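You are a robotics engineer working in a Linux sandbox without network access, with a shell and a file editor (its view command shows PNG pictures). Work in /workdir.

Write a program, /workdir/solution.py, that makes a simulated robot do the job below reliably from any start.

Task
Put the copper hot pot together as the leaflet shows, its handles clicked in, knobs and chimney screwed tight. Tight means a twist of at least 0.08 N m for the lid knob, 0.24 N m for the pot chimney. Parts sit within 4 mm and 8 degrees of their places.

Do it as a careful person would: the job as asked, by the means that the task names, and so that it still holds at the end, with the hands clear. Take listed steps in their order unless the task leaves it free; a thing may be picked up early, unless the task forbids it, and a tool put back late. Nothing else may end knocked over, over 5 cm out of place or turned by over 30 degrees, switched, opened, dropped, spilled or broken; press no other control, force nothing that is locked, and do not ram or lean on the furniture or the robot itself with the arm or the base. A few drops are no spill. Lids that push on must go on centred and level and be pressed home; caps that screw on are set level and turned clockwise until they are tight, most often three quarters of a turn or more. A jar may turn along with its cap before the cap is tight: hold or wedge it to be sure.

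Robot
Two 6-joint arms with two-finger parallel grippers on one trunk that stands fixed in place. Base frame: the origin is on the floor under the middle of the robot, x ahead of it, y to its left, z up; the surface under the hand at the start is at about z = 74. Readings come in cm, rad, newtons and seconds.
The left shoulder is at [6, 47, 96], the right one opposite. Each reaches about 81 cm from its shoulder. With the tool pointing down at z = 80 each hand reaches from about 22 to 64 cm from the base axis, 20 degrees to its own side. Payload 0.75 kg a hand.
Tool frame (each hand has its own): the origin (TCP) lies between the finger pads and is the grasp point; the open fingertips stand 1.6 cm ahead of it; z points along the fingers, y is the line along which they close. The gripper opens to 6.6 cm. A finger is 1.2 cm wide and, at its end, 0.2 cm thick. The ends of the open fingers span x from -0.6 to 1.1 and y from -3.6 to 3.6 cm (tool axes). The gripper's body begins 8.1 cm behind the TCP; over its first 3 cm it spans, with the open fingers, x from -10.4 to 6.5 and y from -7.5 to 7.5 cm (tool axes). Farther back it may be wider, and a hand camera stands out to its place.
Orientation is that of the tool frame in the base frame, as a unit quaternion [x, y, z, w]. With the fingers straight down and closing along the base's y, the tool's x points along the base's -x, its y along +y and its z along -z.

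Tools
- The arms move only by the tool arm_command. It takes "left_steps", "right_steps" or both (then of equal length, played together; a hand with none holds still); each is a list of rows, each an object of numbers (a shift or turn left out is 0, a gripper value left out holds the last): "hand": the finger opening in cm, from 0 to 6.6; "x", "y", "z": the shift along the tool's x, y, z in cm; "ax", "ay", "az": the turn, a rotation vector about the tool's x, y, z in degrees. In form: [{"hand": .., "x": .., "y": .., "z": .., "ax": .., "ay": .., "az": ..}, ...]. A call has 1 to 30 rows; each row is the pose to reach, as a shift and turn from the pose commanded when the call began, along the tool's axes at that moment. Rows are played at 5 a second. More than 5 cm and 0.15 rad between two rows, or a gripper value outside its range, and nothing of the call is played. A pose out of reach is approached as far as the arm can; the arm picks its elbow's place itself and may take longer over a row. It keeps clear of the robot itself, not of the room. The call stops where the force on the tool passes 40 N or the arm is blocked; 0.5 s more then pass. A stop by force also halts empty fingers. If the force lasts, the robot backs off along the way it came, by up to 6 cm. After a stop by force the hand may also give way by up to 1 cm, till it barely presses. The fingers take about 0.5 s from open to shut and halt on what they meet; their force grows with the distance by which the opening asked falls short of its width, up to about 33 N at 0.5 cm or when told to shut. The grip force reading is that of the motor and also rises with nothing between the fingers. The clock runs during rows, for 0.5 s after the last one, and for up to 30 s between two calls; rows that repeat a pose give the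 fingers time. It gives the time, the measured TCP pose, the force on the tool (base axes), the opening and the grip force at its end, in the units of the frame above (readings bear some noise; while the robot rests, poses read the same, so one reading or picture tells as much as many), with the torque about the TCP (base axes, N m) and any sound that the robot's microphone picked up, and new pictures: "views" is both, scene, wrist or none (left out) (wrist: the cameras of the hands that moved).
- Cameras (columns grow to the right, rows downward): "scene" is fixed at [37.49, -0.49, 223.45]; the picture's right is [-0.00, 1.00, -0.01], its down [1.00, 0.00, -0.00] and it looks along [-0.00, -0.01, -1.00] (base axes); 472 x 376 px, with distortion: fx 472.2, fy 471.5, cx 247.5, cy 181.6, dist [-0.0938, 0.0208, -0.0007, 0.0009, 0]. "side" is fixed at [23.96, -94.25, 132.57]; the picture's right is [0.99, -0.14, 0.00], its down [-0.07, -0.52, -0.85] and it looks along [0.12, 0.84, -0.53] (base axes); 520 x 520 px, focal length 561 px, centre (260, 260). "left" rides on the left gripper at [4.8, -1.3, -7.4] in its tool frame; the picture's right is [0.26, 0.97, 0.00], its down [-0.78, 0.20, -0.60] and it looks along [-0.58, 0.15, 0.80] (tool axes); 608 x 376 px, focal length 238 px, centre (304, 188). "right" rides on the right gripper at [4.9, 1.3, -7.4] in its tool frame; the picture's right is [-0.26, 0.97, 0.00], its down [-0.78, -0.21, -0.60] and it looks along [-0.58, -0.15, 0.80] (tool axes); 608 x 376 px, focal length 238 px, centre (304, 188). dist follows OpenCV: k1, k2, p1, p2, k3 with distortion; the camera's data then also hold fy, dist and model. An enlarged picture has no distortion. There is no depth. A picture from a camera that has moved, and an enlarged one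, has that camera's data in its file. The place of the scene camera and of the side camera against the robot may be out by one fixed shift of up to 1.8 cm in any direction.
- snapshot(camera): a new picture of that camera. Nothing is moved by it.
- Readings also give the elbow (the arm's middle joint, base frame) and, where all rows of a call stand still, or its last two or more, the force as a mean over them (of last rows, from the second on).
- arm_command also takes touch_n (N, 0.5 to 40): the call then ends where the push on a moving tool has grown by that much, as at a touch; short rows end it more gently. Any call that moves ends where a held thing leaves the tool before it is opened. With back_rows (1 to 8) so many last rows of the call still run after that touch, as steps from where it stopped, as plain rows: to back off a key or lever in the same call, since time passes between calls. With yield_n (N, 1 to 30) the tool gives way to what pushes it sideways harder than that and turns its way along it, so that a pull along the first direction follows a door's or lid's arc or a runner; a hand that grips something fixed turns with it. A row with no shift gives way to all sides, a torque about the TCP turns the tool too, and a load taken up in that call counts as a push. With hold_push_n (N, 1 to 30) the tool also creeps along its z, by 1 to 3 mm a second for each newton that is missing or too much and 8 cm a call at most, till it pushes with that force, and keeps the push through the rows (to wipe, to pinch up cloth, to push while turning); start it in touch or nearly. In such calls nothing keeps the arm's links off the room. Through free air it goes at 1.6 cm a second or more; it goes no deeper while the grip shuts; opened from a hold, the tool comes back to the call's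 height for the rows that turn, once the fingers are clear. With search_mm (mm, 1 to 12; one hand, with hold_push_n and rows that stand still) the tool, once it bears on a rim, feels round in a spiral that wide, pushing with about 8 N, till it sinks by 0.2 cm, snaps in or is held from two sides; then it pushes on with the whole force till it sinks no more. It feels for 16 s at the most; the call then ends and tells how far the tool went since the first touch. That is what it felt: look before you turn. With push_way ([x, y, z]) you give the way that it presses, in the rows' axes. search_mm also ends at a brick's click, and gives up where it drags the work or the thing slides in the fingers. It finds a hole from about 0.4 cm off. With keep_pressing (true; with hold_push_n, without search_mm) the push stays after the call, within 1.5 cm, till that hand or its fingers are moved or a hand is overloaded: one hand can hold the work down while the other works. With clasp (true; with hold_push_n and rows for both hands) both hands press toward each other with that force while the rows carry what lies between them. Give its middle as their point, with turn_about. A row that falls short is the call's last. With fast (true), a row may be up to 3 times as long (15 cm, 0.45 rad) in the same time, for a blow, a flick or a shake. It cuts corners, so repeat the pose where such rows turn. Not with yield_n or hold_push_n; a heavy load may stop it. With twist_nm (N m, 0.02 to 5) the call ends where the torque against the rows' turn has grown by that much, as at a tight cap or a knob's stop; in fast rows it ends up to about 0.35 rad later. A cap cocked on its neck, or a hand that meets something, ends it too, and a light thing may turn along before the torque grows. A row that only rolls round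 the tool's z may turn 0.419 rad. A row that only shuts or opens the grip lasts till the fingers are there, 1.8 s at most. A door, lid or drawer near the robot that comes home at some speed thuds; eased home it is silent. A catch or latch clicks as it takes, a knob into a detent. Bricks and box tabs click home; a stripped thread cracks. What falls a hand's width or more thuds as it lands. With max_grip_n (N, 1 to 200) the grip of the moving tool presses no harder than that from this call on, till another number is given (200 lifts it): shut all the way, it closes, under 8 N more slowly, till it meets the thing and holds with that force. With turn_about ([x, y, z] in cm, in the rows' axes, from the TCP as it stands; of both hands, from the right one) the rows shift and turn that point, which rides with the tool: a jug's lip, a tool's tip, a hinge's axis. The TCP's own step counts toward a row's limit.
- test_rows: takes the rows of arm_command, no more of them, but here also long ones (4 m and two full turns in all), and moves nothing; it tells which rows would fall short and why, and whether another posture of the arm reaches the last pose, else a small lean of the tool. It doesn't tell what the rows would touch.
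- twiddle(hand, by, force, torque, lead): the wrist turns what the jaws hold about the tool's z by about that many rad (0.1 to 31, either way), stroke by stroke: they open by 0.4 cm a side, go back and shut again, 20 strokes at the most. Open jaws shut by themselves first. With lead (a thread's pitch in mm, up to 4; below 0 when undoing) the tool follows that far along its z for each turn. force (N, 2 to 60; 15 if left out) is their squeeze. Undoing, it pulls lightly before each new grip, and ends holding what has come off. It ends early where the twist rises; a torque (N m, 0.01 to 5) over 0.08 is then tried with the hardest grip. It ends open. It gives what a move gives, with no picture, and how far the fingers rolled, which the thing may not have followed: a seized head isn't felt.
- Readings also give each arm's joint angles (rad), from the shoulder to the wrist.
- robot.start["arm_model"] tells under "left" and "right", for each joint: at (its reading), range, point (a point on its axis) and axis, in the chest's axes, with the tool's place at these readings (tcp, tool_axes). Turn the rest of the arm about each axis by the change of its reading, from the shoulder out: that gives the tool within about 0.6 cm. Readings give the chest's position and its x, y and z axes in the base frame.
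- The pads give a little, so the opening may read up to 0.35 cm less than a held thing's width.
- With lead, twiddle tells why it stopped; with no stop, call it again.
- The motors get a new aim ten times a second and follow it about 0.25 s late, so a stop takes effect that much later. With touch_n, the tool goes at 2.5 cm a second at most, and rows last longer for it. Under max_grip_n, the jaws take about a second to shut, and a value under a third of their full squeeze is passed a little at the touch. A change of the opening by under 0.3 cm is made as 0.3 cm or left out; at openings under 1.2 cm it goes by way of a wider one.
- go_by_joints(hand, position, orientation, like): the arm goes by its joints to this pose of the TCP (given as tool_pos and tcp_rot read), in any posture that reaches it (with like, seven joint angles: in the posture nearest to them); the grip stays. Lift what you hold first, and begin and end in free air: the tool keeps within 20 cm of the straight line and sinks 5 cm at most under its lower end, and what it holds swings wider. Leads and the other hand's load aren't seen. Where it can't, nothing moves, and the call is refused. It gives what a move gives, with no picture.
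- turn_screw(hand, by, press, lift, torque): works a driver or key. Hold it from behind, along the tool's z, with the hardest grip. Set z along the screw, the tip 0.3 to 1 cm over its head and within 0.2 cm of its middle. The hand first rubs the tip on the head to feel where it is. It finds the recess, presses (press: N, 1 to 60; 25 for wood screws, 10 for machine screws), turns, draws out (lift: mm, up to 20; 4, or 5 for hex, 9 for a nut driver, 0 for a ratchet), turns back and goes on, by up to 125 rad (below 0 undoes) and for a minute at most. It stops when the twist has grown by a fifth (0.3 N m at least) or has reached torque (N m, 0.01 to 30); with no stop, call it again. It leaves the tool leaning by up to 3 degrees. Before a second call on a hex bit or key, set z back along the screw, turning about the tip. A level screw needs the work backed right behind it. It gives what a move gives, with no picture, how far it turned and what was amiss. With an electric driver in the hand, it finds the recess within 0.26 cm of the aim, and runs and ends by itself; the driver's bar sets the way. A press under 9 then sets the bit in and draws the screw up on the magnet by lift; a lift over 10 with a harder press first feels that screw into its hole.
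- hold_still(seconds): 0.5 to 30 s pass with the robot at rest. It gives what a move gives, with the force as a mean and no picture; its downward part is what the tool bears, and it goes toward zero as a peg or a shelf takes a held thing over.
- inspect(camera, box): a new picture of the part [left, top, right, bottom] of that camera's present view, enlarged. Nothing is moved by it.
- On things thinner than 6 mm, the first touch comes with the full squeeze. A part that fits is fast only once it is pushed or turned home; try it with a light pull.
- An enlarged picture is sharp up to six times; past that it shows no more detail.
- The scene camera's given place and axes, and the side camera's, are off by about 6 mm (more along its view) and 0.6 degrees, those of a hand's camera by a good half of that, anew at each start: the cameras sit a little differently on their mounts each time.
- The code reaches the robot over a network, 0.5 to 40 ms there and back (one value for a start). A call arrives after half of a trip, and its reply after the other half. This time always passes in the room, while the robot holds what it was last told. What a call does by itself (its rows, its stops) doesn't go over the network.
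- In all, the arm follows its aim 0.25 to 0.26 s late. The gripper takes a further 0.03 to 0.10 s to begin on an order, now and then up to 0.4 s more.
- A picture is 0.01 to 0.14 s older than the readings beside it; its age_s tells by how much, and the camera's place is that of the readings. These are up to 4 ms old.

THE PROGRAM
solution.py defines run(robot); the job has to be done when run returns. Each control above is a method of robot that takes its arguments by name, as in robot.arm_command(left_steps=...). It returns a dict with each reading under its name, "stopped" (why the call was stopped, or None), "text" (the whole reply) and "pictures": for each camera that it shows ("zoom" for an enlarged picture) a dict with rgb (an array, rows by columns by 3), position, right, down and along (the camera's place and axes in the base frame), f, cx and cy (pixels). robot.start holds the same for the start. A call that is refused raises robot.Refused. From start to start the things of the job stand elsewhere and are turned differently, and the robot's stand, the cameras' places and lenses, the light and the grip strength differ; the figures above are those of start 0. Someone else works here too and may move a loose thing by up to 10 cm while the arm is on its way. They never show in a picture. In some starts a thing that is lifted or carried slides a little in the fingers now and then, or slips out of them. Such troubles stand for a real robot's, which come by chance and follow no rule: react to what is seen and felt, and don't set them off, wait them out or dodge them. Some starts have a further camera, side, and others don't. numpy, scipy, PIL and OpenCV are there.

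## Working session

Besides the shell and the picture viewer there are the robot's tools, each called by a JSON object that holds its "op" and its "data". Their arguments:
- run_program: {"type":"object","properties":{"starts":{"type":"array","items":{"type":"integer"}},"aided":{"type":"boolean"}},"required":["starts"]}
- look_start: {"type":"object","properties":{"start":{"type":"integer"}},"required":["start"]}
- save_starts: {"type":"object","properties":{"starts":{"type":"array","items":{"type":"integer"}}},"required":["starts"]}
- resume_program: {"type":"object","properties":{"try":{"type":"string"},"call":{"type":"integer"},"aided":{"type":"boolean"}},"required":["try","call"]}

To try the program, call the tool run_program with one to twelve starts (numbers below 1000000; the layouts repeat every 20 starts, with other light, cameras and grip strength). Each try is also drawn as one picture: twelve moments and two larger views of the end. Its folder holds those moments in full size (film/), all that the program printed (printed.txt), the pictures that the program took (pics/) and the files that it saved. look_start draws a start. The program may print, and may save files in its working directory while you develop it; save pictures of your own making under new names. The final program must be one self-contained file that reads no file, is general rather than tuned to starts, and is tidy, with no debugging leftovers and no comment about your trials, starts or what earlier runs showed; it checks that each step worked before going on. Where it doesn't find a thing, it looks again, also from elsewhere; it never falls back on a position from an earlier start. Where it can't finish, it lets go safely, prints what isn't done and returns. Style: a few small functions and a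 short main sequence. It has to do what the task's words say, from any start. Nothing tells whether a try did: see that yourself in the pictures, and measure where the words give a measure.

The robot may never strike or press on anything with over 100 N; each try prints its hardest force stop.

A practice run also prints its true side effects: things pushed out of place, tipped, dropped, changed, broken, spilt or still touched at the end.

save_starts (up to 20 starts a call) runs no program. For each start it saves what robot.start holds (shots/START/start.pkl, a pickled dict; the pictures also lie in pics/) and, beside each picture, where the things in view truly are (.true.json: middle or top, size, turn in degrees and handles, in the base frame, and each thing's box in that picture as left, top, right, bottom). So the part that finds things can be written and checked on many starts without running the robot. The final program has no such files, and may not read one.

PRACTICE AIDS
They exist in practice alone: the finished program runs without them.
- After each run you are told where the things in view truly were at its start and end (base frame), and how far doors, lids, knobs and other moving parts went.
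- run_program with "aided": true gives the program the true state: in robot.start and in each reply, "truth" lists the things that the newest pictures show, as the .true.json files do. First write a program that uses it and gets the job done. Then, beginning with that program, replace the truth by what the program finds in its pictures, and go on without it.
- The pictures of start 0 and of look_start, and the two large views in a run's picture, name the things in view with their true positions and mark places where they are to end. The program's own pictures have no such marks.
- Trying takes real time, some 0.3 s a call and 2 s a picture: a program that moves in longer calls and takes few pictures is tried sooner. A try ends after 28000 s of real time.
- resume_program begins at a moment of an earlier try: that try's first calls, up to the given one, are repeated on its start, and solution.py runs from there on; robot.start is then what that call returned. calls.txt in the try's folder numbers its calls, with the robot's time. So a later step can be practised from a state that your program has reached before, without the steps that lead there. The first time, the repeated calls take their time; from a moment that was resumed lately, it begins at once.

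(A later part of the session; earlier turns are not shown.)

```bash
cd /workdir && cat dev/d_arm.py dev/e_world.py
```

```text
# ---------------------------------------------------------------- the arms

JOINTS = [0, 1, 3, 4, 5, 6]
LEVER = np.array([1, 1, 1, 10, 10, 10.])
STIFFNESS = np.array([43, 265, 227, 78, 37, 10.4])
# A joint rests off its aim (mrad) by its sag, and trails it by its friction; both grow with the reach of the
# upper arm, the forearm and the hand (columns: constant, then per cm of each).
SAG = np.array([[0, 0, 0, 0], [.08, .523, .464, .266], [.04, 0, .256, -.084], [0, 0, 0, 0], [-.57, 0, 0, .274], [0, 0, 0, 0]])
DRAG = np.array([[3.2, 0, 0, 0], [8.4, .28, .2, .13], [7.3, 0, 0, 0], [1.6, 0, 0, 0], [2.5, 0, 0, .03], [3, 0, 0, 0]])
STIR, ROLL_DRAG = np.array([1.4, 1.3, 3, .5, 1.7, 1]) / 1000, .04


class Arm:
    """An arm with its soft joints; errors holds those of its joint angles, of its foot's place and of its tool."""

    def __init__(self, robot, side):
        self.robot, self.side = robot, side
        start, model = robot.start, robot.start["arm_model"][side]
        chest = frame_of(start["chest axes"], start["chest position"])
        self.zero, self.pivots = np.array(model["at"])[JOINTS], apply(chest, model["point"])[JOINTS]
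        axes = np.array(model["axis"])[JOINTS] @ chest[:3, :3].T
        self.axes, self.home = axes / norm(axes, axis=1, keepdims=True), chest @ frame_of(model["tool_axes"], model["tcp"])
        self.shoulder, self.mount = self.pivots[1], inv(self.home) @ camera_of(start["pictures"][side])
        self.clockwise = np.sign(self.axes[5] @ self.home[:3, 2])
        self.errors, self.carrier, self.q = np.zeros(15), None, self.zero
        self.aim, self.in_step, self.clicked = self.zero, False, False
        self.note(start)

    def chain(self, q):
        """Tool poses, Jacobians and joint places for rows of joint angles, as the robot reckons them."""
        q = np.atleast_2d(q)
        turn, shift, axes, places = np.eye(3)[None], np.zeros((len(q), 3)), [], []
        for axis, pivot, angle in zip(self.axes, self.pivots, (q - self.zero).T):
            places.append(turn @ pivot + shift)
            turn = turn @ Rotation.from_rotvec(angle[:, None] * axis).as_matrix()
            shift = places[-1] - turn @ pivot
            axes.append(turn @ axis)
        T = np.tile(np.eye(4), (len(q), 1, 1))
        T[:, :3, :3], T[:, :3, 3] = turn, shift
        T, axes, places = T @ self.home, np.stack(axes, 1), np.stack(places, 1)
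        return T, np.concatenate([np.cross(axes, T[:, None, :3, 3] - places), axes], 2).transpose(0, 2, 1), places

    def true_chain(self, q):
        T, J, places = self.chain(q + np.radians(self.errors[:6]))
        return pose(self.errors[6:9]) @ T @ pose(self.errors[9:12], self.errors[12:]), J, places + self.errors[6:9]

    @property
    def pose(self):
        return self.true_chain(self.q)[0][0]

    def slopes(self):
        """How the tool moves with each of the errors."""
        T, J, places = [a[0] for a in self.true_chain(self.q)]
        return np.c_[np.r_[np.radians(np.cross(places, J[3:].T).T), J[3:]], np.eye(6, 3), adjoint(T)]

    def amend(self, step):
        self.errors = self.errors + step

    def solve(self, goals, q, chain=None, rounds=12, damping=.02):
        """Joint angles near q for rows of poses, and by how much they miss them."""
        q = np.atleast_2d(q) + np.zeros((len(goals), 6))
        for _ in range(rounds):
            T, J, _ = (chain or self.true_chain)(q)
            miss, J = gap_between(T, goals) * LEVER, J * LEVER[:, None]
            back = J.transpose(0, 2, 1)
            step = np.linalg.solve(back @ J + damping ** 2 * np.eye(6), back @ miss[..., None])[..., 0]
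            q = q + step / np.maximum(1, abs(step[:, :5]).max(1, keepdims=True) / .4)
            q[:, 2] = np.maximum(q[:, 2], .3)
        return q, norm(miss, axis=1)

    def postures(self, goals):
        """The usual posture (elbow up, hand hanging) for rows of poses, and by how much it misses them."""
        out = goals[:, :2, 3] - 20 * goals[:, :2, 2] - self.shoulder[:2]
        then = self.pivots[4, :2] - self.shoulder[:2]
        swing = wrap(np.arctan2(out[:, 1], out[:, 0]) - np.arctan2(then[1], then[0]), 2 * np.pi)
        q = np.tile([self.zero[0], .4, 1.6, 0, 1.1, 0], (len(goals), 1))
        q[:, 0] += swing * self.axes[0, 2]
        hand = np.swapaxes(self.true_chain(q)[0][:, :3, :3], 1, 2) @ goals[:, :3, :3]
        q[:, 5] = np.arctan2(hand[:, 1, 0] - hand[:, 0, 1], hand[:, 0, 0] + hand[:, 1, 1]) * self.clockwise
        q, miss = self.solve(goals, q, rounds=12, damping=.3)
        q[:, 5] = wrap(q[:, 5], 2 * np.pi)
        return q, miss

    def strain(self, goals):
        """How awkward these poses are: a stretched elbow, a straight wrist, or a joint near its end."""
        q, miss = self.postures(goals)
        over = lambda excess: np.maximum(excess, 0)
        return (100 * over(miss - .02) + 12 * over(1.25 - q[:, 2]) ** 2 + 400 * over(.7 - q[:, 2]) ** 2
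                + 25 * over(.65 - q[:, 4]) ** 2 + 30 * over(abs(q[:, 5]) - 2.6) ** 2
                + 30 * over(q[:, 4] - 1.9) ** 2 + 30 * over(q[:, 2] - 2.7) ** 2)

    def note(self, reply):
        """Takes in the readings of a reply."""
        read = lambda name: np.array(reply[f"{self.side}_{name}"])
        T = pose(read("tool_pos"), Rotation.from_quat(read("tcp_rot")).as_rotvec(degrees=True))
        self.q = self.solve(T[None], read("joint angles")[JOINTS], self.chain, 3, .5)[0][0]
        self.gap, self.force, self.torque = float(read("finger_gap")), read("ft_force"), read("torque")

    def note_camera(self, picture):
        self.q = self.solve((camera_of(picture) @ inv(self.mount))[None], self.q, self.chain, 3, .5)[0][0]

    def lag(self, q, way, push):
        """How far the joints stay off their aims while they turn these ways (-1 to 1) and the tool pushes (N)."""
        T, J, places = self.chain(q)
        outward = np.cross(J[:, 3:, 1], (0, 0, 1))
        stations = np.stack([places[:, 1], places[:, 2], places[:, 4], T[:, :3, 3]], 1)
        reach = np.c_[np.ones(len(q)), (np.diff(stations, axis=1) * outward[:, None]).sum(2)]
        bent = (np.array(push)[:, None] * J[:, :3]).sum(1) / 100 / STIFFNESS
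        return (reach @ SAG.T - way * (reach @ DRAG.T)) / 1000 - bent

    def call(self, control, **arguments):
        """After a stop the commanded pose is known only roughly."""
        try:
            reply = getattr(self.robot, control)(**arguments)
        except self.robot.Refused as refusal:
            raise Mishap(f"a move was refused: {refusal}")
        self.note(reply)
        self.clicked = self.clicked or any(sound in reply["text"] for sound in ("click", "snap"))
        if reply["stopped"]:
            self.aim, self.in_step = self.at_ease(), False
        return reply

    def at_ease(self):
        """The joint aims that hold the arm where it is, with no push."""
        return self.q - self.lag(self.q[None], 0, (0, 0, 0))[0]

    def swing_to(self, aim):
        """Goes by the joints through free air, which also makes the commanded pose known."""
        T = self.chain(aim)[0][0]
        self.aim, self.in_step = aim, True
        self.call("go_by_joints", hand=self.side, position=T[:3, 3].tolist(),
                  orientation=Rotation.from_matrix(T[:3, :3]).as_quat().tolist(), like=np.insert(aim, 2, 0).tolist())

    def play(self, aims, rest=0, hand=None, **options):
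        """Sends joint aims as rows."""
        aims = np.vstack([aims] + [aims[-1]] * rest)
        for part in np.split(aims, range(30, len(aims), 30)):
            rows = [dict(zip(("x", "y", "z", "ax", "ay", "az", "hand"), [*D[:3, 3].tolist(), *turn_of(D).tolist()]
                             + [hand] * (hand is not None))) for D in inv(self.chain(self.aim)[0]) @ self.chain(part)[0]]
            self.aim = part[-1]
            reply = self.call("arm_command", **{self.side + "_steps": rows}, **options)
            if reply["stopped"]:
                raise Mishap(f"the {self.side} arm stopped: {reply['stopped']}")
        return reply

    def follow(self, path, speed, rest=2, push=(0, 0, 0), **options):
        """Runs along rows of joint angles at a speed in cm/s, with each joint's aim ahead by its lag."""
        way = np.clip(np.diff(np.vstack([self.q, path]), axis=0) * len(path) / STIR, -1, 1)
        aims = np.vstack([self.aim, path - self.lag(path, way, push)])
        sent, meant = [gap_between(T[:-1], T[1:]) for T in (self.chain(aims)[0], self.chain(np.vstack([self.q, path]))[0])]
        rows = np.max([norm(sent[:, :3], axis=1) / 4.3, norm(sent[:, 3:], axis=1) / .13, norm(meant[:, :3], axis=1) * 5 / speed], 0)
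        rows = np.r_[0, np.cumsum(rows + 1e-9)]
        times = np.linspace(0, rows[-1], int(rows[-1]) + 2)[1:]
        return self.play(np.array([np.interp(times, rows, a) for a in aims.T]).T, rest, **options)

    def line(self, q, end, count=12, level=True):
        """Joint angles between two postures that keep the tool on a straight line, and what it holds level."""
        share = np.linspace(0, 1, count + 1)[:, None]
        path = q + share * (end - q)
        poses = self.true_chain(path)[0]
        poses[:, :3, 3] = poses[0, :3, 3] + share * (poses[-1, :3, 3] - poses[0, :3, 3])
        if level:
            yaw = np.unwrap([yaw_of(T) for T in poses @ inv(poses[0])], period=360)[-1]
            turns = pose(turn=share * (0, 0, yaw)) @ pose(turn=share * turn_of(at(yaw=-yaw) @ poses[-1] @ inv(poses[0])))
            poses[:, :3, :3] = (turns @ poses[0])[:, :3, :3]
        return self.solve(poses[1:], path[1:], rounds=8, damping=.5)[0]

    def move(self, *goals, speed=18., **options):
        """Goes through the poses on straight lines."""
        q, path = self.q, []
        for goal in goals:
            near = norm(gap_between(self.true_chain(q)[0][0], goal) * LEVER) < 4
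            end, miss = self.solve(goal[None], q, rounds=5, damping=.3) if near else self.postures(goal[None])
            if miss[0] > 1:
                raise Mishap(f"a pose is out of the {self.side} arm's reach")
            path.append(self.line(q, end[0]))
            q = end[0]
        return self.follow(np.vstack(path), speed, **options)

    def reach(self, goal, point=(0, 0, 0), within=.1, speed=10., tries=4, **options):
        """Goes to a pose and corrects till a point of the tool is there, sideways most of all."""
        for _ in range(tries):
            self.move(goal, speed=speed, **options)
            miss = norm((apply(goal, point) - apply(self.pose, point)) * (1, 1, .4))
            if miss < within:
                break
        return miss

    def grip(self, gap, rest=2, force=200.):
        self.play(self.aim[None], rest, float(gap), max_grip_n=force)

    def roll(self, by):
        """Turns the wrist alone (rad, clockwise); gives the torque that it then meets."""
        self.play(self.aim + np.outer(np.linspace(0, by, int(abs(by) / .35) + 2)[1:], np.eye(6)[5] * self.clockwise))
        return self.torque[2] - ROLL_DRAG

    @property
    def rolled(self):
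        return self.aim[5] * self.clockwise


# ---------------------------------------------------------------- what is known of the room

TABLE, TRAY = 74., 74.4
GRAIN = np.array([.012, .012, .012, .08, .08, .08])
WOBBLE = np.array([.03, .03, .03, .12, .12, .1])


class Thing:
    """A shape (or a camera) whose pose is known in the frame of what carries it."""

    def __init__(self, kind, local, carrier=None):
        self.kind, self.shape, self.local, self.carrier = kind, SHAPES.get(kind), local, carrier
        self.placed, self.confirmed, self.base, self.seat = False, False, None, None

    @property
    def pose(self):
        return self.carrier.pose @ self.local if self.carrier else self.local

    @property
    def goal(self):
        """Where a part is to end: at its seat on its base."""
        return self.base.pose @ self.seat

    @property
    def offset(self):
        return inv(self.goal) @ self.pose

    def slopes(self):
        return adjoint(self.pose)

    def amend(self, step):
        self.local = self.local @ pose(step[:3], step[3:])


class World:
    """The arms, cameras and things, with one covariance for all their errors (a Kalman filter)."""

    def __init__(self, robot):
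        self.robot, self.slots, self.doubt, self.things = robot, {}, np.zeros((0, 0)), []
        self.arms = self.left, self.right = Arm(robot, "left"), Arm(robot, "right")
        self.lenses = {name: (one["f"], (one["cx"], one["cy"]), np.array(one["rgb"].shape[1::-1]))
                       for name, one in robot.start["pictures"].items()}
        self.overhead = self.add(Thing("camera", camera_of(robot.start["pictures"]["scene"])), [1.2, 1.2, 1.4, .5, .5, .5])
        for arm in self.arms:
            self.add(arm, [.9, .5, .6, 2.5, 1.8, 1.8, .6, .3, .2, .08, .08, .1, .3, .3, .5])
            arm.eye = self.add(Thing("camera", arm.mount, arm), [.25, .25, .35, .3, .3, .3])
            arm.fingers, arm.last_look = self.add(Thing("fingers", np.eye(4), arm), np.zeros(6)), arm.q

    def add(self, member, spread):
        self.slots[member] = np.arange(len(spread)) + len(self.doubt)
        self.doubt = np.pad(self.doubt, (0, len(spread)))
        self.blur(member, spread)
        if getattr(member, "shape", None):
            self.things.append(member)
        return member

    def blur(self, member, spread, frame=None):
        """Adds doubt along and about a member's own axes, or those of a frame."""
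        k, root = self.slots[member][-len(spread):], np.diag(spread)
        if frame is not None:
            root = adjoint(inv(member.pose) @ frame) @ root
        self.doubt[np.ix_(k, k)] += root @ root.T

    def hand_over(self, thing, carrier, T, spread, frame=None):
        """The thing is now at T on a new carrier (None is the table)."""
        thing.carrier, thing.local = carrier, inv(carrier.pose) @ T if carrier else T
        self.doubt[self.slots[thing]] = self.doubt[:, self.slots[thing]] = 0
        self.blur(thing, spread, frame)

    def flip(self, thing):
        """A thing turns out to stand half a turn round."""
        k, signs = self.slots[thing], np.array([-1, -1, 1, -1, -1, 1])
        thing.local = thing.local @ at(yaw=180)
        self.doubt[k] *= signs[:, None]
        self.doubt[:, k] *= signs

    def other(self, arm):
        return self.left if arm is self.right else self.right

    def all(self, kind):
        return [thing for thing in self.things if thing.kind == kind]

    def family(self, thing):
        """A thing and all that rests on it."""
        return [thing] + [kin for child in self.things if child.carrier is thing for kin in self.family(child)]

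    def slopes(self, thing, eye):
        """How a thing moves, in its own frame and as seen by a camera, with each of the errors."""
        slopes = np.zeros((6, len(self.doubt)))
        for member, sign in ((thing, 1), (eye, -1)):
            while member:
                slopes[:, self.slots[member]] += sign * member.slopes()
                member = member.carrier
        return adjoint(inv(thing.pose)) @ slopes

    def gain(self, things, eye):
        slopes = np.vstack([self.slopes(thing, eye) for thing in things])
        doubt = slopes @ self.doubt @ slopes.T + np.diag(np.tile(GRAIN ** 2, len(things)))
        return slopes, doubt, self.doubt @ slopes.T @ inv(doubt)

    def amend(self, step):
        for member, k in self.slots.items():
            member.amend(step[k])

    def outlines(self, view, things, most=350):
        """The visible marks of those of the things that show."""
        arm = view.eye.carrier
        if arm:
            arm.fingers.shape = Shape(*finger_pieces(arm.gap))
        solids = [view.solid(thing.shape, thing.pose) for thing in ([arm.fingers] if arm else []) + self.things]
        marks = {thing: view.outline(thing.shape, thing.pose, solids, 6. if thing.shape.radius > 9 else 4.) for thing in things}
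        if arm and arm.fingers in marks:
            marks[arm.fingers] = marks[arm.fingers][marks[arm.fingers][:, 0, 2] > -3.3]
        return {thing: m[::len(m) // most + 1] for thing, m in marks.items() if len(m) >= 8}

    def marks_of(self, view, leader, group):
        """The visible marks of a group of things, in the frame of one of them."""
        marks = [apply(inv(leader.pose) @ thing.pose, m) for thing, m in self.outlines(view, group).items()]
        return np.vstack(marks + [np.zeros((0, 2, 3))])

    def spot(self, view, thing, spreads, frame):
        """How well a thing shows in a picture. Where it shows badly, and well after a motion in a frame within
        one of the spreads, it is taken to have moved."""
        marks, inner = self.marks_of(view, thing, self.family(thing)), inv(frame) @ thing.pose
        if len(marks) < 20:
            return 1.
        marks, doubt = apply(inner, marks), adjoint(inner) @ self.gain([thing], view.eye)[1] @ adjoint(inner).T

        def best_within(spread, count):
            motion = view.search(marks, frame, doubt + np.diag(spread) ** 2, count, .008)
            T = frame @ pose(motion[:3], motion[3:])
            return view.agreement(marks, T[None])[0], T @ inner

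        best = near = best_within(np.zeros(6), 600)[0]
        mark('spot', kind=thing.kind, near=near, count=len(marks))
        for spread, bad, good in zip(spreads, (.45, .2), (.4, .5)):
            score, T = best_within(spread, 3000) if best < bad else (0, None)
            if score > max(best + .15, good):
                mark('spot', kind=thing.kind, far=score, motion=gap_between(thing.pose, T) * (1, 1, 1, 57, 57, 57))
                best, thing.local = score, thing.local @ inv(thing.pose) @ T
                self.blur(thing, np.multiply(spread, .5), frame)
        return best

    def scan_yaw(self, view, thing, half):
        """Finds how a nearly round thing is turned, from those of its lines that move when it turns."""
        start, tries, found = thing.local, pose(turn=span(15, 1.)[:, None] * (0, 0, 1)), []
        for yaw in span(half - 15, 30):
            thing.local = start @ at(yaw=yaw)
            marks = self.marks_of(view, thing, self.family(thing))
            pull = abs(view.evidence(marks, thing.pose, 2)[0][:, 5])
            score = view.agreement(marks[pull > .25 * np.percentile(pull, 97)], thing.pose @ tries, 1.5)
            found.append((score.max(), thing.local @ tries[score.argmax()]))
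        thing.local = max(found, key=lambda one: one[0])[1]
        mark('yaw', by=yaw_of(inv(start) @ thing.local), scores=np.array([one[0] for one in found]))

    def refine(self, view, things, sought=(), reaches=(6, 3, 3)):
        """Fits the things to a picture, after a search for each (leader, followers, count) of sought.

        Returns how well each one agrees with the picture."""
        total = np.zeros(len(self.doubt))
        for leader, group, count in sought:
            _, doubt, gain = self.gain([leader], view.eye)
            step = gain @ view.search(self.marks_of(view, leader, group), leader.pose, doubt, count)
            self.amend(step)
            total += step
        marks = self.outlines(view, things)
        for reach in reaches if marks else ():
            slopes, doubt, gain = self.gain(marks, view.eye)
            J, offsets, strength = zip(*[view.evidence(m, thing.pose, reach) for thing, m in marks.items()])
            motion, information = settle(block_diag(*J), np.vstack(offsets), np.vstack(strength), inv(doubt),
                                         -slopes @ total, np.geomspace(reach / 2, max(.7, reach / 6), 8))
            step = gain @ (motion + slopes @ total) - total
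            self.amend(step)
            total += step
        if marks:
            self.doubt -= gain @ (doubt - inv(information)) @ gain.T
            self.doubt = (self.doubt + self.doubt.T) / 2
        return {thing: view.agreement(m, thing.pose[None])[0] for thing, m in marks.items()}

    def picture(self, name, eye, points):
        """A new picture; if points are given, an enlarged one of the part that shows them."""
        if points is None:
            return self.robot.snapshot(camera=name)["pictures"][name]
        (f, centre, full), local = self.lenses[name], apply(inv(eye.pose), points)
        uv = f * local[:, :2] / np.maximum(local[:, 2:], 1) + centre
        size = full * min(1, (np.ptp(uv, axis=0) / full).max())
        corner = np.clip((uv.min(0) + uv.max(0) - size) / 2, 0, full - size)
        return self.robot.inspect(camera=name, box=np.r_[corner, corner + size].astype(int).tolist())["pictures"]["zoom"]

    def hand_view(self, arm, about=None):
        """The picture of a hand's camera, or an enlarged one of the 15 cm about a point."""
        ends = None if about is None else about + np.outer((-7.5, 7.5), arm.eye.pose[:3, 0])
        picture = self.picture(arm.side, arm.eye, ends)
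        arm.note_camera(picture)
        self.blur(arm, WOBBLE * min(1.5, .3 + 3 * norm(arm.q - arm.last_look) ** .5))
        arm.last_look = arm.q
        return View(picture, arm.eye)

    def overhead_view(self, T=None, half=(0, 0)):
        """The scene camera's picture, or an enlarged one of a rectangle about T."""
        corners = None if T is None else apply(T, lattice([-half[0], half[0]], [-half[1], half[1]], [0, 6]))
        return View(self.picture("scene", self.overhead, corners), self.overhead)
```

```bash
cd /workdir && cat dev/f_survey.py dev/g_plan.py
```

```text
# ---------------------------------------------------------------- finding things with the scene camera

KIT = {"lid": 2, "pan": 1, "chimney": 1, "cap": 1, "pipe": 1, "charcoal": 1, "grate": 1, "knob": 2, "divider": 4, "handle": 2}
# The turn after which a thing looks the same from above, and the turn between two tries; the others are round.
TURNS = {"tray": (180, 3), "lid": (360, 10), "pan": (360, 8), "grate": (60, 20), "charcoal": (60, 15),
         "divider": (180, 10), "handle": (180, 15)}


def flat(xy, yaw=0.):
    """A spread for something that stands on the table."""
    return [xy, xy, .03, .1, .1, yaw]


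def tints(view):
    return np.moveaxis(np.log(cv2.GaussianBlur(view.rgb.astype(np.float32), (0, 0), .8) + 6), 2, 0)


def cue(view, kind):
    """Where the top of a thin part may show (0 to 1): a handle's is golden, a divider's is a bright line."""
    red, _, blue = tints(view)
    if kind == "handle":
        return np.clip((red - blue - np.median(red - blue) - .15) / .4, 0, 1)
    return np.clip((cv2.morphologyEx(blue, cv2.MORPH_TOPHAT, np.ones((7, 7))) - .15) / .6, 0, 1) * (kind == "divider")


def on_level(view, pixels, z):
    rays = np.c_[(pixels - view.centre) / view.f, np.ones(len(pixels))] @ view.camera[:3, :3].T
    return view.camera[:3, 3] + rays * (z - view.camera[2, 3]) / rays[:, 2:]


def silhouette(view, shape, T):
    mask = np.zeros(view.rgb.shape[:2], np.uint8)
    for face in np.round(view.pixels(view.solid(shape, T)) * 4).astype(np.int32):
        cv2.fillConvexPoly(mask, face, 1, shift=2)
    return mask


def erase(view, things):
    """Takes the edges that these things explain out of a picture."""
    for thing in things:
        mask = cv2.dilate(silhouette(view, thing.shape, thing.pose), np.ones((5, 5))) > 0
        view.dx[mask] = view.dy[mask] = 0
    view.fields = {}


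def candidates(view, kind, T, half, count=1, step=.4, shape=None):
    """The poses within a rectangle about T where a shape fits the picture best, with their scores."""
    shape, (period, turn), hint = shape or SHAPES[kind], TURNS.get(kind, (1e-3, 1e-3)), cue(view, kind)
    top = np.c_[np.linspace(-1, 1, 9) * (2.6 if kind == "divider" else 1.4), np.zeros(9), np.full(9, shape.points[:, 2].max() - .1)]
    wide = round(.8 * step * view.f / norm(view.camera[:3, 3] - T[:3, 3]) + .5)

    def score(poses, T, blur, most):
        uv = view.project(top @ poses[:, :3, :3].transpose(0, 2, 1) + poses[:, None, :3, 3]).astype(np.float32)
        lit = cv2.remap(cv2.dilate(hint, np.ones((blur, blur))), uv, None, cv2.INTER_LINEAR).mean(1)
        return view.agreement(view.outline(shape, T, [view.solid(shape, T)], 2.), poses, blur, most) + .7 * lit

    places, yaws = apply(T, lattice(span(half[0], step), span(half[1], step), [0])), np.arange(0, period, turn)
    tries, found = [pose(places, (0, 0, yaw)) for yaw in yaws], []
    scores = np.array([score(poses, at(*T[:3, 3], yaw), wide, 50 if len(places) > 200 else 400) for poses, yaw in zip(tries, yaws)])
    for _ in range(count):
        k, place = np.unravel_index(scores.argmax(), scores.shape)
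        scores[:, norm(places - places[place], axis=1) < 2] = -1
        best = tries[k][place]
        for share in (1, .3):
            near = lattice(*[span(1.5 * step, .5 * step)] * 2, [0], [0], [0], span(turn, turn / 3)) * share
            near = best @ pose(near[:, :3], near[:, 3:])
            fine = score(near, best, 1, 300)
            best = near[fine.argmax()]
        found.append((fine.max(), best))
    return found


def find_trays(world, view):
    red, green, blue = tints(view)
    green = np.minimum(green - red, 1.5 * (green - blue) + .15)
    mask = cv2.morphologyEx((green > .55 * np.percentile(green, 96)).astype(np.uint8), cv2.MORPH_OPEN, np.ones((2, 2)))
    mask = cv2.morphologyEx(mask, cv2.MORPH_CLOSE, np.ones((5, 5)))
    for outline in cv2.findContours(mask, cv2.RETR_EXTERNAL, cv2.CHAIN_APPROX_NONE)[0]:
        centre, sides, _ = cv2.minAreaRect(on_level(view, outline[:, 0], TRAY)[:, :2].astype(np.float32))
        if 28 < min(sides) and max(sides) < 38 and centre[0] > 25:
            world.add(Thing("tray", candidates(view, "tray", at(*centre, TABLE), (1.5, 1.5))[0][1]), flat(5, 5))


def find_front(world, view):
    """Where the table's front edge runs: the first long straight edge before the trays."""
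    trays = np.array([tray.pose[:2, 3] for tray in world.all("tray")])
    marks = np.array([[(0, y, 0), (0, y + .05, 0)] for y in np.linspace(trays[:, 1].min(), trays[:, 1].max(), 120)])
    tries = lattice(trays[:, 0].min() - np.arange(16, 26, .15), [0], [TABLE], [0], [0], span(3, .3))
    score = view.agreement(marks, pose(tries[:, :3], tries[:, 3:]))
    return tries[np.argmax(score > .9 * score.max()), 0]


def survey(world):
    """Finds the trays, the pot and the parts."""
    whole = world.overhead_view()
    find_trays(world, whole)
    trays = world.all("tray")
    views = [world.overhead_view(tray.pose, (18, 17)) for tray in trays]
    rough = candidates(whole, "pot", at(45, np.mean([tray.pose[1, 3] for tray in trays]), TABLE), (20, 20), 1, .6)[0][1]
    close = world.overhead_view(rough, (13, 13))
    world.pot = world.add(Thing("pot", candidates(close, "pot", rough, (2.4, 2.4))[0][1]), flat(5, 5))
    world.scan_yaw(close, world.pot, 90)
    for view in [close] + views:
        world.refine(view, [world.pot] + trays, reaches=(4, 2))
    world.front = find_front(world, whole)
    plain = [copy.deepcopy(view, {id(view.eye): view.eye}) for view in views]
    for view in plain:
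        erase(view, [world.pot])
    for kind, count in KIT.items():
        found = [(*one, tray) for view, tray in zip(plain, trays)
                 for one in candidates(view, kind, tray.pose @ at(z=TRAY - TABLE), (15.5, 14.5), count + 2)]
        for score, T, tray in sorted(found, key=lambda one: -one[0]):
            if score > .3 and len(world.all(kind)) < count and all(norm(T[:2, 3] - t.pose[:2, 3]) > 2.5 for t in world.all(kind)):
                world.add(Thing(kind, inv(tray.pose) @ T, tray), flat(4, 5))
        for view in plain:
            erase(view, world.all(kind))
    for lid in world.all("lid"):
        world.add(Thing("stud", at(0, -6.46, .1), lid), flat(.02))
    for view in views:
        world.refine(view, world.things, reaches=(2, 2))


def find_again(world, thing):
    """Finds a thing that may have been moved, in an enlarged picture from above."""
    half, T = 13 + thing.shape.radius, upright(thing.pose, TABLE if thing is world.pot else TRAY)
    view = world.overhead_view(T, (half, half))
    plain = copy.deepcopy(view, {id(view.eye): view.eye})
    erase(plain, [t for t in world.things if t not in world.family(thing) and t.carrier not in world.arms])
    whole = Shape(*[put((t.shape.points, t.shape.faces), inv(thing.pose) @ t.pose) for t in world.family(thing)])
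    score, found = candidates(plain, thing.kind, T, (12, 12), shape=whole)[0]
    mark('again', kind=thing.kind, score=score, by=(inv(T) @ found)[:2, 3], yaw=yaw_of(inv(T) @ found))
    if score < .25:
        raise Mishap(f"the {thing.kind} is not to be found")
    period = TURNS.get(thing.kind, (1e-3,))[0]
    trays = [tray for tray in world.all("tray") if (abs(apply(inv(tray.pose), found[:3, 3])[:2]) < (17, 16)).all()]
    found = at(*found[:2, 3], TRAY if trays else TABLE, yaw_of(T) + wrap(yaw_of(found) - yaw_of(T), period))
    thing.confirmed = norm(found[:2, 3] - T[:2, 3]) < .8
    world.hand_over(thing, trays[0] if trays else None, found, flat(1, 4))
    if thing is world.pot:
        world.scan_yaw(view, thing, 60)
    world.refine(view, world.things, reaches=(2, 2))
    world.blur(thing, flat(.15, 1))


# ---------------------------------------------------------------- choosing grips and ways

Part = namedtuple("Part", "point width headings depth rest aside", defaults=(0., (0, 0)))
ROUND = range(0, 360, 15)
# Where a part is gripped, its width there, the headings to take it from, how deep it goes into its seat, how far
# above that it may come to rest before it is pressed or screwed home, and how it keeps off the pot's tube on the way.
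PARTS = {"pot": Part((0, 0, 14.1), 6.06, range(15, 360, 30), 1.), "pan": Part((0, -7.17, 2.05), 1.6, range(45, 136, 15), 1.),
         "grate": Part((0, 0, 7.2), .96, ROUND, 6.02), "charcoal": Part((0, 0, 6.7), 3.55, range(30, 360, 60), 7.6),
         "divider": Part((0, 0, 4.1), .26, [180], 4.5, aside=(.3, 0)), "handle": Part((0, 0, 5.15), .78, [0, 180], 1.36, .25),
         "lid": Part((0, -6.46, 2.5), .56, ROUND, .9, .15, (0, -.4)), "knob": Part((0, 0, 1.85), 2.76, ROUND, 1.3, .3),
         "chimney": Part((0, 0, 5.7), 5.06, ROUND, 1.1, .7), "pipe": Part((0, 0, 3.8), 5.06, ROUND, 1.02),
         "cap": Part((0, 0, 2.7), 1.76, ROUND, .75)}
# The least torque (N m) of a tight thread, and the height at which the part is held to turn it.
THREADS = {"knob": (.08, 1.4), "chimney": (.24, 5.7)}
PAD, BACK = at(z=.9), at(z=-4)
PITCHES = (-15, 0, 8, 16, 24, 31, 38, 44)
PLATFORM = lattice([10, 14, 18], span(60, 1.5), [83])


def grips(kind, pitches=PITCHES):
    """The tool's poses in a part's frame."""
    part = PARTS[kind]
    return np.array([hand_pose(np.add(part.point, (0, 0, abs(pitch) / 150)), heading, pitch) @ inv(PAD)
                     for pitch in pitches for heading in part.headings])


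def opening(kind):
    return min(6.6, PARTS[kind].width + 1.8)


def obstacles(world, without=()):
    return np.vstack([PLATFORM] + [apply(t.pose, t.shape.cloud) for t in world.things if t not in without])


def crowding(tool, gap, cloud):
    """A cost for points that come near the fingers, the gripper's body or its camera."""
    x, y, z = apply(inv(tool), cloud[norm(cloud - tool[:3, 3], axis=1) < 19]).T
    up, y = np.clip(1.6 - z, 0, 6.4) / 6.4, abs(y)
    fingers = np.max([-.6 - 1.9 * up - x, x - 1.1 - 1.75 * up, y - gap / 2 - .3 - 2.8 * up, gap / 2 - y, z - 1.6], 0)
    body = np.max([-10.4 - x, x - 6.5, y - 7.5, z + 8.1], 0)
    room = np.min([fingers, body - .4, np.sqrt((x - 4.8) ** 2 + y ** 2 + (z + 8.4) ** 2) - 2.8], initial=9)
    return 6 * max(.8 - room, 0) ** 2 + 30 * max(-room, 0)


def awkwardness(arm, poses):
    """The strain of an array of poses, each different one worked out once."""
    flat_poses = poses.reshape(-1, 4, 4)
    _, first, back = np.unique(np.round(flat_poses * 30).reshape(-1, 16), axis=0, return_index=True, return_inverse=True)
    return arm.strain(flat_poses[first])[back].reshape(poses.shape[:-2])


def choose(world, arm, thing, goals, holds, extra=0.):
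    """The cheapest way for an arm to take a thing and bring it to one of the goals: its cost, grip and goal."""
    kind, cloud = thing.kind, obstacles(world, world.family(thing))
    before = at(0, -15, 2) if kind == "pan" else at(z=PARTS[kind].depth + 1.5)
    picks, places = thing.pose @ holds, goals[:, None] @ holds
    slant = (1 + holds[:, 2, 2]) / .075 + 4 * (kind in THREADS) * (holds[:, 2, 2] > -.995)
    cost = (np.maximum(awkwardness(arm, picks), awkwardness(arm, at(z=3) @ picks)) + slant
            + np.maximum(awkwardness(arm, places), awkwardness(arm, (goals @ before)[:, None] @ holds))
            + .3 * norm((picks - places)[..., :2, 0], axis=-1) + extra)
    best = np.inf, None, None
    for k in np.argsort(cost, axis=None)[:250]:
        g, h = np.unravel_index(k, cost.shape)
        if cost[g, h] >= best[0]:
            break
        total = cost[g, h] + crowding(picks[h], opening(kind), cloud) + crowding(places[g, h], opening(kind) - .8, cloud)
        if total < best[0]:
            best = total, holds[h], goals[g]
    return best


def hand_points(gap):
    """Points on the fingertips and on the underside of the gripper and its camera."""
    return np.vstack([lattice([-.6, 1.1], [-gap / 2, gap / 2], [1.6]), lattice([-2, 2.4], [-gap / 2 - 2, gap / 2 + 2], [-3]),
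                      lattice(np.linspace(-10.4, 6.5, 7), np.linspace(-7.5, 7.5, 7), [-8.1]), lattice([3, 7], [-2, 2], [-6])])


def skyline(cloud):
    """A function that gives the greatest height within about 2 cm of places."""
    cell = lambda places: tuple(np.clip(np.round(places[..., :2] + (0, 100)), 0, 199).astype(int).T)
    top = np.full((200, 200), TRAY)
    np.maximum.at(top, cell(cloud), cloud[:, 2])
    top = cv2.dilate(top, cv2.getStructuringElement(cv2.MORPH_ELLIPSE, (5, 5)))
    return lambda places: top[cell(places)].T


def way_over(world, arm, goal, margin=2.5):
    """Joint angles that take the tool, with what it holds, over everything between it and a pose."""
    load = world.family(arm)[1:]
    points = np.vstack([hand_points(arm.gap)] + [apply(inv(arm.pose) @ t.pose, t.shape.cloud) for t in load])
    end, miss = arm.postures(goal[None])
    if miss[0] > 1:
        raise Mishap(f"a place is out of the {arm.side} arm's reach")
    path = np.vstack([arm.q, arm.line(arm.q, end[0], 30, bool(load))])
    poses = arm.true_chain(path)[0]
    swept = points @ poses[:, :3, :3].transpose(0, 2, 1) + poses[:, None, :3, 3]
    level = poses[:, 2, 3] + np.maximum((skyline(obstacles(world, load))(swept) + margin - swept[..., 2]).max(1), 0)
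    level = np.minimum(np.maximum.accumulate(level), np.maximum.accumulate(level[::-1])[::-1])
    poses[:, 2, 3] = (level - .6 * norm(poses[:, None, :2, 3] - poses[:, :2, 3], axis=2)).max(1)
    return arm.solve(poses, path, rounds=6, damping=.3)[0]
```

```bash
cd /workdir && cat dev/h_moves.py
```

```text
# ---------------------------------------------------------------- taking, carrying and letting go

# Spreads of a thing as it is gripped, after it has slid a little or a lot in the fingers, and when it sits askew.
IN_GRIP, SLID = (.08, .03, .08, .5, .7, .5), [(.3, .02, .4, .5, 4, 1), (.5, .02, .8, 1, 15, 5)]
ASKEW = [(.2, .2, .5, 3, 3, 3), (.6, .6, 2, 10, 10, 10)]


def look(world, arm, *sought, about=None):
    """Fits all things to a new picture of a hand's camera, in which the sought ones have to show."""
    view = world.hand_view(arm, about)
    for thing in sought:
        held = thing.carrier is arm
        spreads = SLID if held else ASKEW if thing in world.family(world.pot)[1:] else [flat(.5, 3)]
        if world.spot(view, thing, spreads, arm.pose @ PAD if held else thing.pose) < (.1 if held or thing.confirmed else .25):
            raise Mishap(f"the {thing.kind} is not where it should be")
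    world.refine(view, world.things, [(thing, world.family(thing), 1000) for thing in sought])
    return view


def focus(thing):
    """Where a close look at a part goes; a lid needs the whole picture."""
    return None if thing.kind == "lid" else apply(thing.pose, thing.shape.middle)


def travel(world, arm, goal, speed=16.):
    """Goes up, over everything and down to a pose."""
    path = way_over(world, arm, goal)
    top, end = arm.true_chain(path[[0, -1]])[0]
    if top[2, 3] > arm.pose[2, 3] + .5:
        arm.follow(arm.line(arm.q, path[0], 4), 8., rest=1)
    if not arm.in_step:
        arm.swing_to(arm.aim)
    arm.follow(path[1:], speed, rest=1)
    if norm(arm.pose[:2, 3] - end[:2, 3]) > 2.5:
        raise Mishap(f"the {arm.side} hand met something on its way")
    if norm(arm.pose[:3, 3] - goal[:3, 3]) > .5:
        arm.move(goal, speed=7.)


def park(world, arm):
    """Takes a hand back over the robot's stand, out of the way and out of the scene camera's sight."""
    side = np.sign(arm.shoulder[1])
    goal = hand_pose((11, 27 * side, 105), -90 * side)
    if norm(arm.pose[:2, 3] - goal[:2, 3]) > 5:
        travel(world, arm, goal, 24.)


def held_by(world, arm):
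    return next((thing for thing in world.things if thing.carrier is arm), None)


def best_arm(world, thing, *plans):
    """The free arm, grip and goal that suit one of the plans best; the other arm makes way."""
    tries = [(arm, *choose(world, arm, thing, *plan)) for arm in world.arms if not held_by(world, arm) for plan in plans]
    arm, _, hold, goal = min(tries, key=lambda one: one[1])
    park(world, world.other(arm))
    return arm, hold, goal


def holds(arm, thing):
    return -.45 < arm.gap - PARTS[thing.kind].width < .3 and arm.gap > .08


def take(world, arm, thing, hold):
    """Grips a thing."""
    near = lambda: thing.pose @ hold @ at(z=-2.4)
    travel(world, arm, thing.pose @ hold @ BACK)
    look(world, arm, thing)
    arm.reach(near(), within=.2, tries=2)
    look(world, arm, thing, about=apply(thing.pose, PARTS[thing.kind].point))
    arm.reach(near(), within=.15, tries=2, hand=opening(thing.kind))
    if arm.reach(thing.pose @ hold, speed=4., within=.12, tries=3) > .35:
        raise Mishap(f"the fingers do not get round the {thing.kind}")
    arm.grip(0, rest=5)
    if not holds(arm, thing):
        raise Mishap(f"the fingers closed to {arm.gap:.2f} cm on the {thing.kind}")
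    if thing.carrier:
        world.blur(thing.carrier, flat(.08, .3))
    off = inv(arm.pose) @ thing.pose @ hold
    centred = pose(off[:3, 3] * (1, 0, 1), turn_of(off) * (0, 1, 0))
    world.hand_over(thing, arm, arm.pose @ centred @ inv(hold), IN_GRIP, arm.pose @ PAD)


def lift(world, arm, thing):
    """Draws a gripped part straight up, out of its holder, and sees how it lies in the fingers."""
    world.left.clicked = world.right.clicked = False
    arm.move(at(z=3) @ arm.pose, speed=4.)
    look(world, arm, thing, about=focus(thing))


def let_go(world, arm, thing, carrier, T):
    """Opens the fingers and draws them back; the thing is then at T."""
    arm.play(arm.at_ease()[None], 1)
    arm.grip(min(6.6, PARTS[thing.kind].width + 1), rest=3)
    world.hand_over(thing, carrier, T, (.15, .15, .1, .7, .7, 1.5) if carrier else flat(.15, 1.5))
    thing.confirmed = False
    arm.move(arm.pose @ BACK, speed=6.)
    arm.grip(6.6)


def tool_for(thing, T):
    """The tool's pose that brings a held thing to T."""
    return T @ inv(thing.local)


def put_down(world, arm, thing, goal):
    travel(world, arm, tool_for(thing, goal @ at(z=3)))
    look(world, arm, thing)
    arm.reach(tool_for(thing, goal @ at(z=.5)), within=.25, speed=5., tries=2)
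    arm.move(tool_for(thing, goal @ at(z=-.2)), speed=2.)
    let_go(world, arm, thing, None, upright(thing.pose, goal[2, 3]))
    look(world, arm, thing)


# ---------------------------------------------------------------- first looks

def calibrate(world, arm):
    """Learns how a hand and its camera really stand, from its fingers and from the tray on its side."""
    tray = min(world.all("tray"), key=lambda t: abs(t.pose[1, 3] - arm.shoulder[1]))
    travel(world, arm, hand_pose((tray.pose[0, 3] - 14, tray.pose[1, 3], 96)))
    view = world.hand_view(arm)
    world.refine(view, [arm.fingers], [(arm.fingers, [arm.fingers], 600)], (6, 4, 3))
    world.refine(view, world.things, [(tray, world.things, 5000)])
    travel(world, arm, hand_pose((tray.pose[0, 3] - 4, tray.pose[1, 3], 93), 90 * np.sign(arm.shoulder[1])))
    world.refine(world.hand_view(arm), [arm.fingers] + world.things, [(tray, world.things, 1500)])


def find_door(world):
    """From above the pot looks the same both ways round; a look under its bowl tells where the door is."""
    pot = world.pot
    tries = [(arm, turn, pot.pose @ at(yaw=turn) @ hand_pose((0, -20, 14), 90)) for arm in world.arms for turn in (0, 180)]
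    arm, turn, goal = min(tries, key=lambda one: one[0].strain(one[2][None])[0])
    park(world, world.other(arm))
    travel(world, arm, goal)
    if turn:
        world.flip(pot)
    view = look(world, arm, pot)
    marks = view.outline(pot.shape, pot.pose, [view.solid(pot.shape, pot.pose)], 1.)
    rails = marks[(marks[:, 0, 2] < 1.2) & (abs(marks[:, 0, 0]) < 2.7) & (abs(marks[:, 1, 1] - marks[:, 0, 1]) > .049)]
    score = view.agreement(rails, np.array([pot.pose @ at(yaw=yaw) for yaw in span(2, .5)])).max()
    mark('door', score=score)
    if score < 0:
        world.flip(pot)


# ---------------------------------------------------------------- the pot's place

def work_place(world):
    """A place between the trays, near the table's front, that both arms reach and where the pot can turn."""
    rims = np.vstack([apply(tray.pose, tray.shape.cloud) for tray in world.all("tray")])
    places = lattice([max(world.front + 9.5, 31.5)], span(20, .25), [TABLE])
    room = norm(places[:, None, :2] - rims[:, :2], axis=2).min(1)
    left, right = [norm(places[:, :2] - arm.shoulder[:2], axis=1) for arm in world.arms]
    return places[np.argmin(abs(left - right - 8) + 20 * np.maximum(14.1 - room, 0))]


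def steady(tools, way):
    """Whether the pot can be drawn straight along a way. It tips unless that is the line on which the fingers close."""
    return abs(tools[..., :3, 1] @ way) > .8 * norm(way)


def move_pot(world, yaw):
    """Brings the pot to the work place and turns it to a yaw, in as many grips as that takes."""
    pot, place, short = world.pot, work_place(world), np.arange(-180, 180, 15)
    for _ in range(6):
        way = place - pot.pose[:3, 3]
        if norm(way) < 2 and abs(wrap(yaw_of(pot.pose) - yaw)) < 7:
            return
        slow = lambda holds: 4 * (norm(way) > 3) * ~steady(pot.pose @ holds, way)
        low, any_pitch = grips("pot", (0, 8, 16)), grips("pot")
        turned = np.array([at(*place, yaw + one) for one in short]), low, slow(low) + (4 * (short != 0) + abs(short) / 45)[:, None]
        drawn = at(*place, yaw_of(pot.pose))[None], any_pitch, slow(any_pitch) + (9 if norm(way) > 3 else 99)
        arm, hold, goal = best_arm(world, pot, turned, drawn)
        take(world, arm, pot, hold)
        slide_pot(world, arm, goal)
    raise Mishap("the pot does not get to the work place")


def walk(arm, way, turn):
    """Shifts and turns the gripped pot while pushing it to and fro; so it neither tips nor slips in the fingers."""
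    centre, start = apply(arm.pose, PAD[:3, 3]), arm.pose
    count = int(max(abs(turn) / 10, norm(way) / .7)) + 2
    for k in range(1, count + 2):
        side, share = (-1) ** k, min(k / count, 1)
        T = at(*centre + share * way, share * turn) @ pose(-centre) @ start
        arm.move(T @ at(y=1.5 * side * (k <= count)), speed=5., rest=2 * (k > count), push=1.8 * side * T[:3, 1])


def slide_pot(world, arm, goal):
    """Slides the gripped pot to a place, then turns it. It is too heavy to lift, and it lags behind the fingers."""
    pot = world.pot
    for stage in range(9):
        now = upright(pot.pose, TABLE)
        way, turn = (goal - now)[:3, 3], yaw_of(inv(now) @ goal)
        crept = norm(apply(inv(PAD) @ pot.local, PARTS["pot"].point)) > .45 or tilt_of(pot.pose) > 2.5
        far = norm(way) > 3
        end = (pose(way) if far else goal @ inv(now)) @ arm.pose
        if stage and (crept or norm(way) < 1.2 and abs(turn) < 5) or arm.strain(end[None])[0] > 25:
            break
        if far and steady(arm.pose, way):
            arm.move(end, speed=5., push=1.8 * way / norm(way))
        elif far:
            walk(arm, way * min(1, 7 / norm(way)), 0)
        else:
            rolled = np.degrees(arm.q[5] - arm.postures(end[None])[0][0, 5]) * arm.clockwise
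            walk(arm, way, np.clip(rolled + wrap(turn - rolled), -95, 95))
        world.hand_over(pot, arm, upright(pot.pose, TABLE), (.3, .1, .2, .7, 2, 2), arm.pose @ PAD)
        view = world.hand_view(arm)
        world.scan_yaw(view, pot, 15 if far else 45)
        world.refine(view, world.family(pot), [(pot, world.family(pot), 2500)])
    let_go(world, arm, pot, None, upright(pot.pose, TABLE))
    look(world, arm, pot)
```

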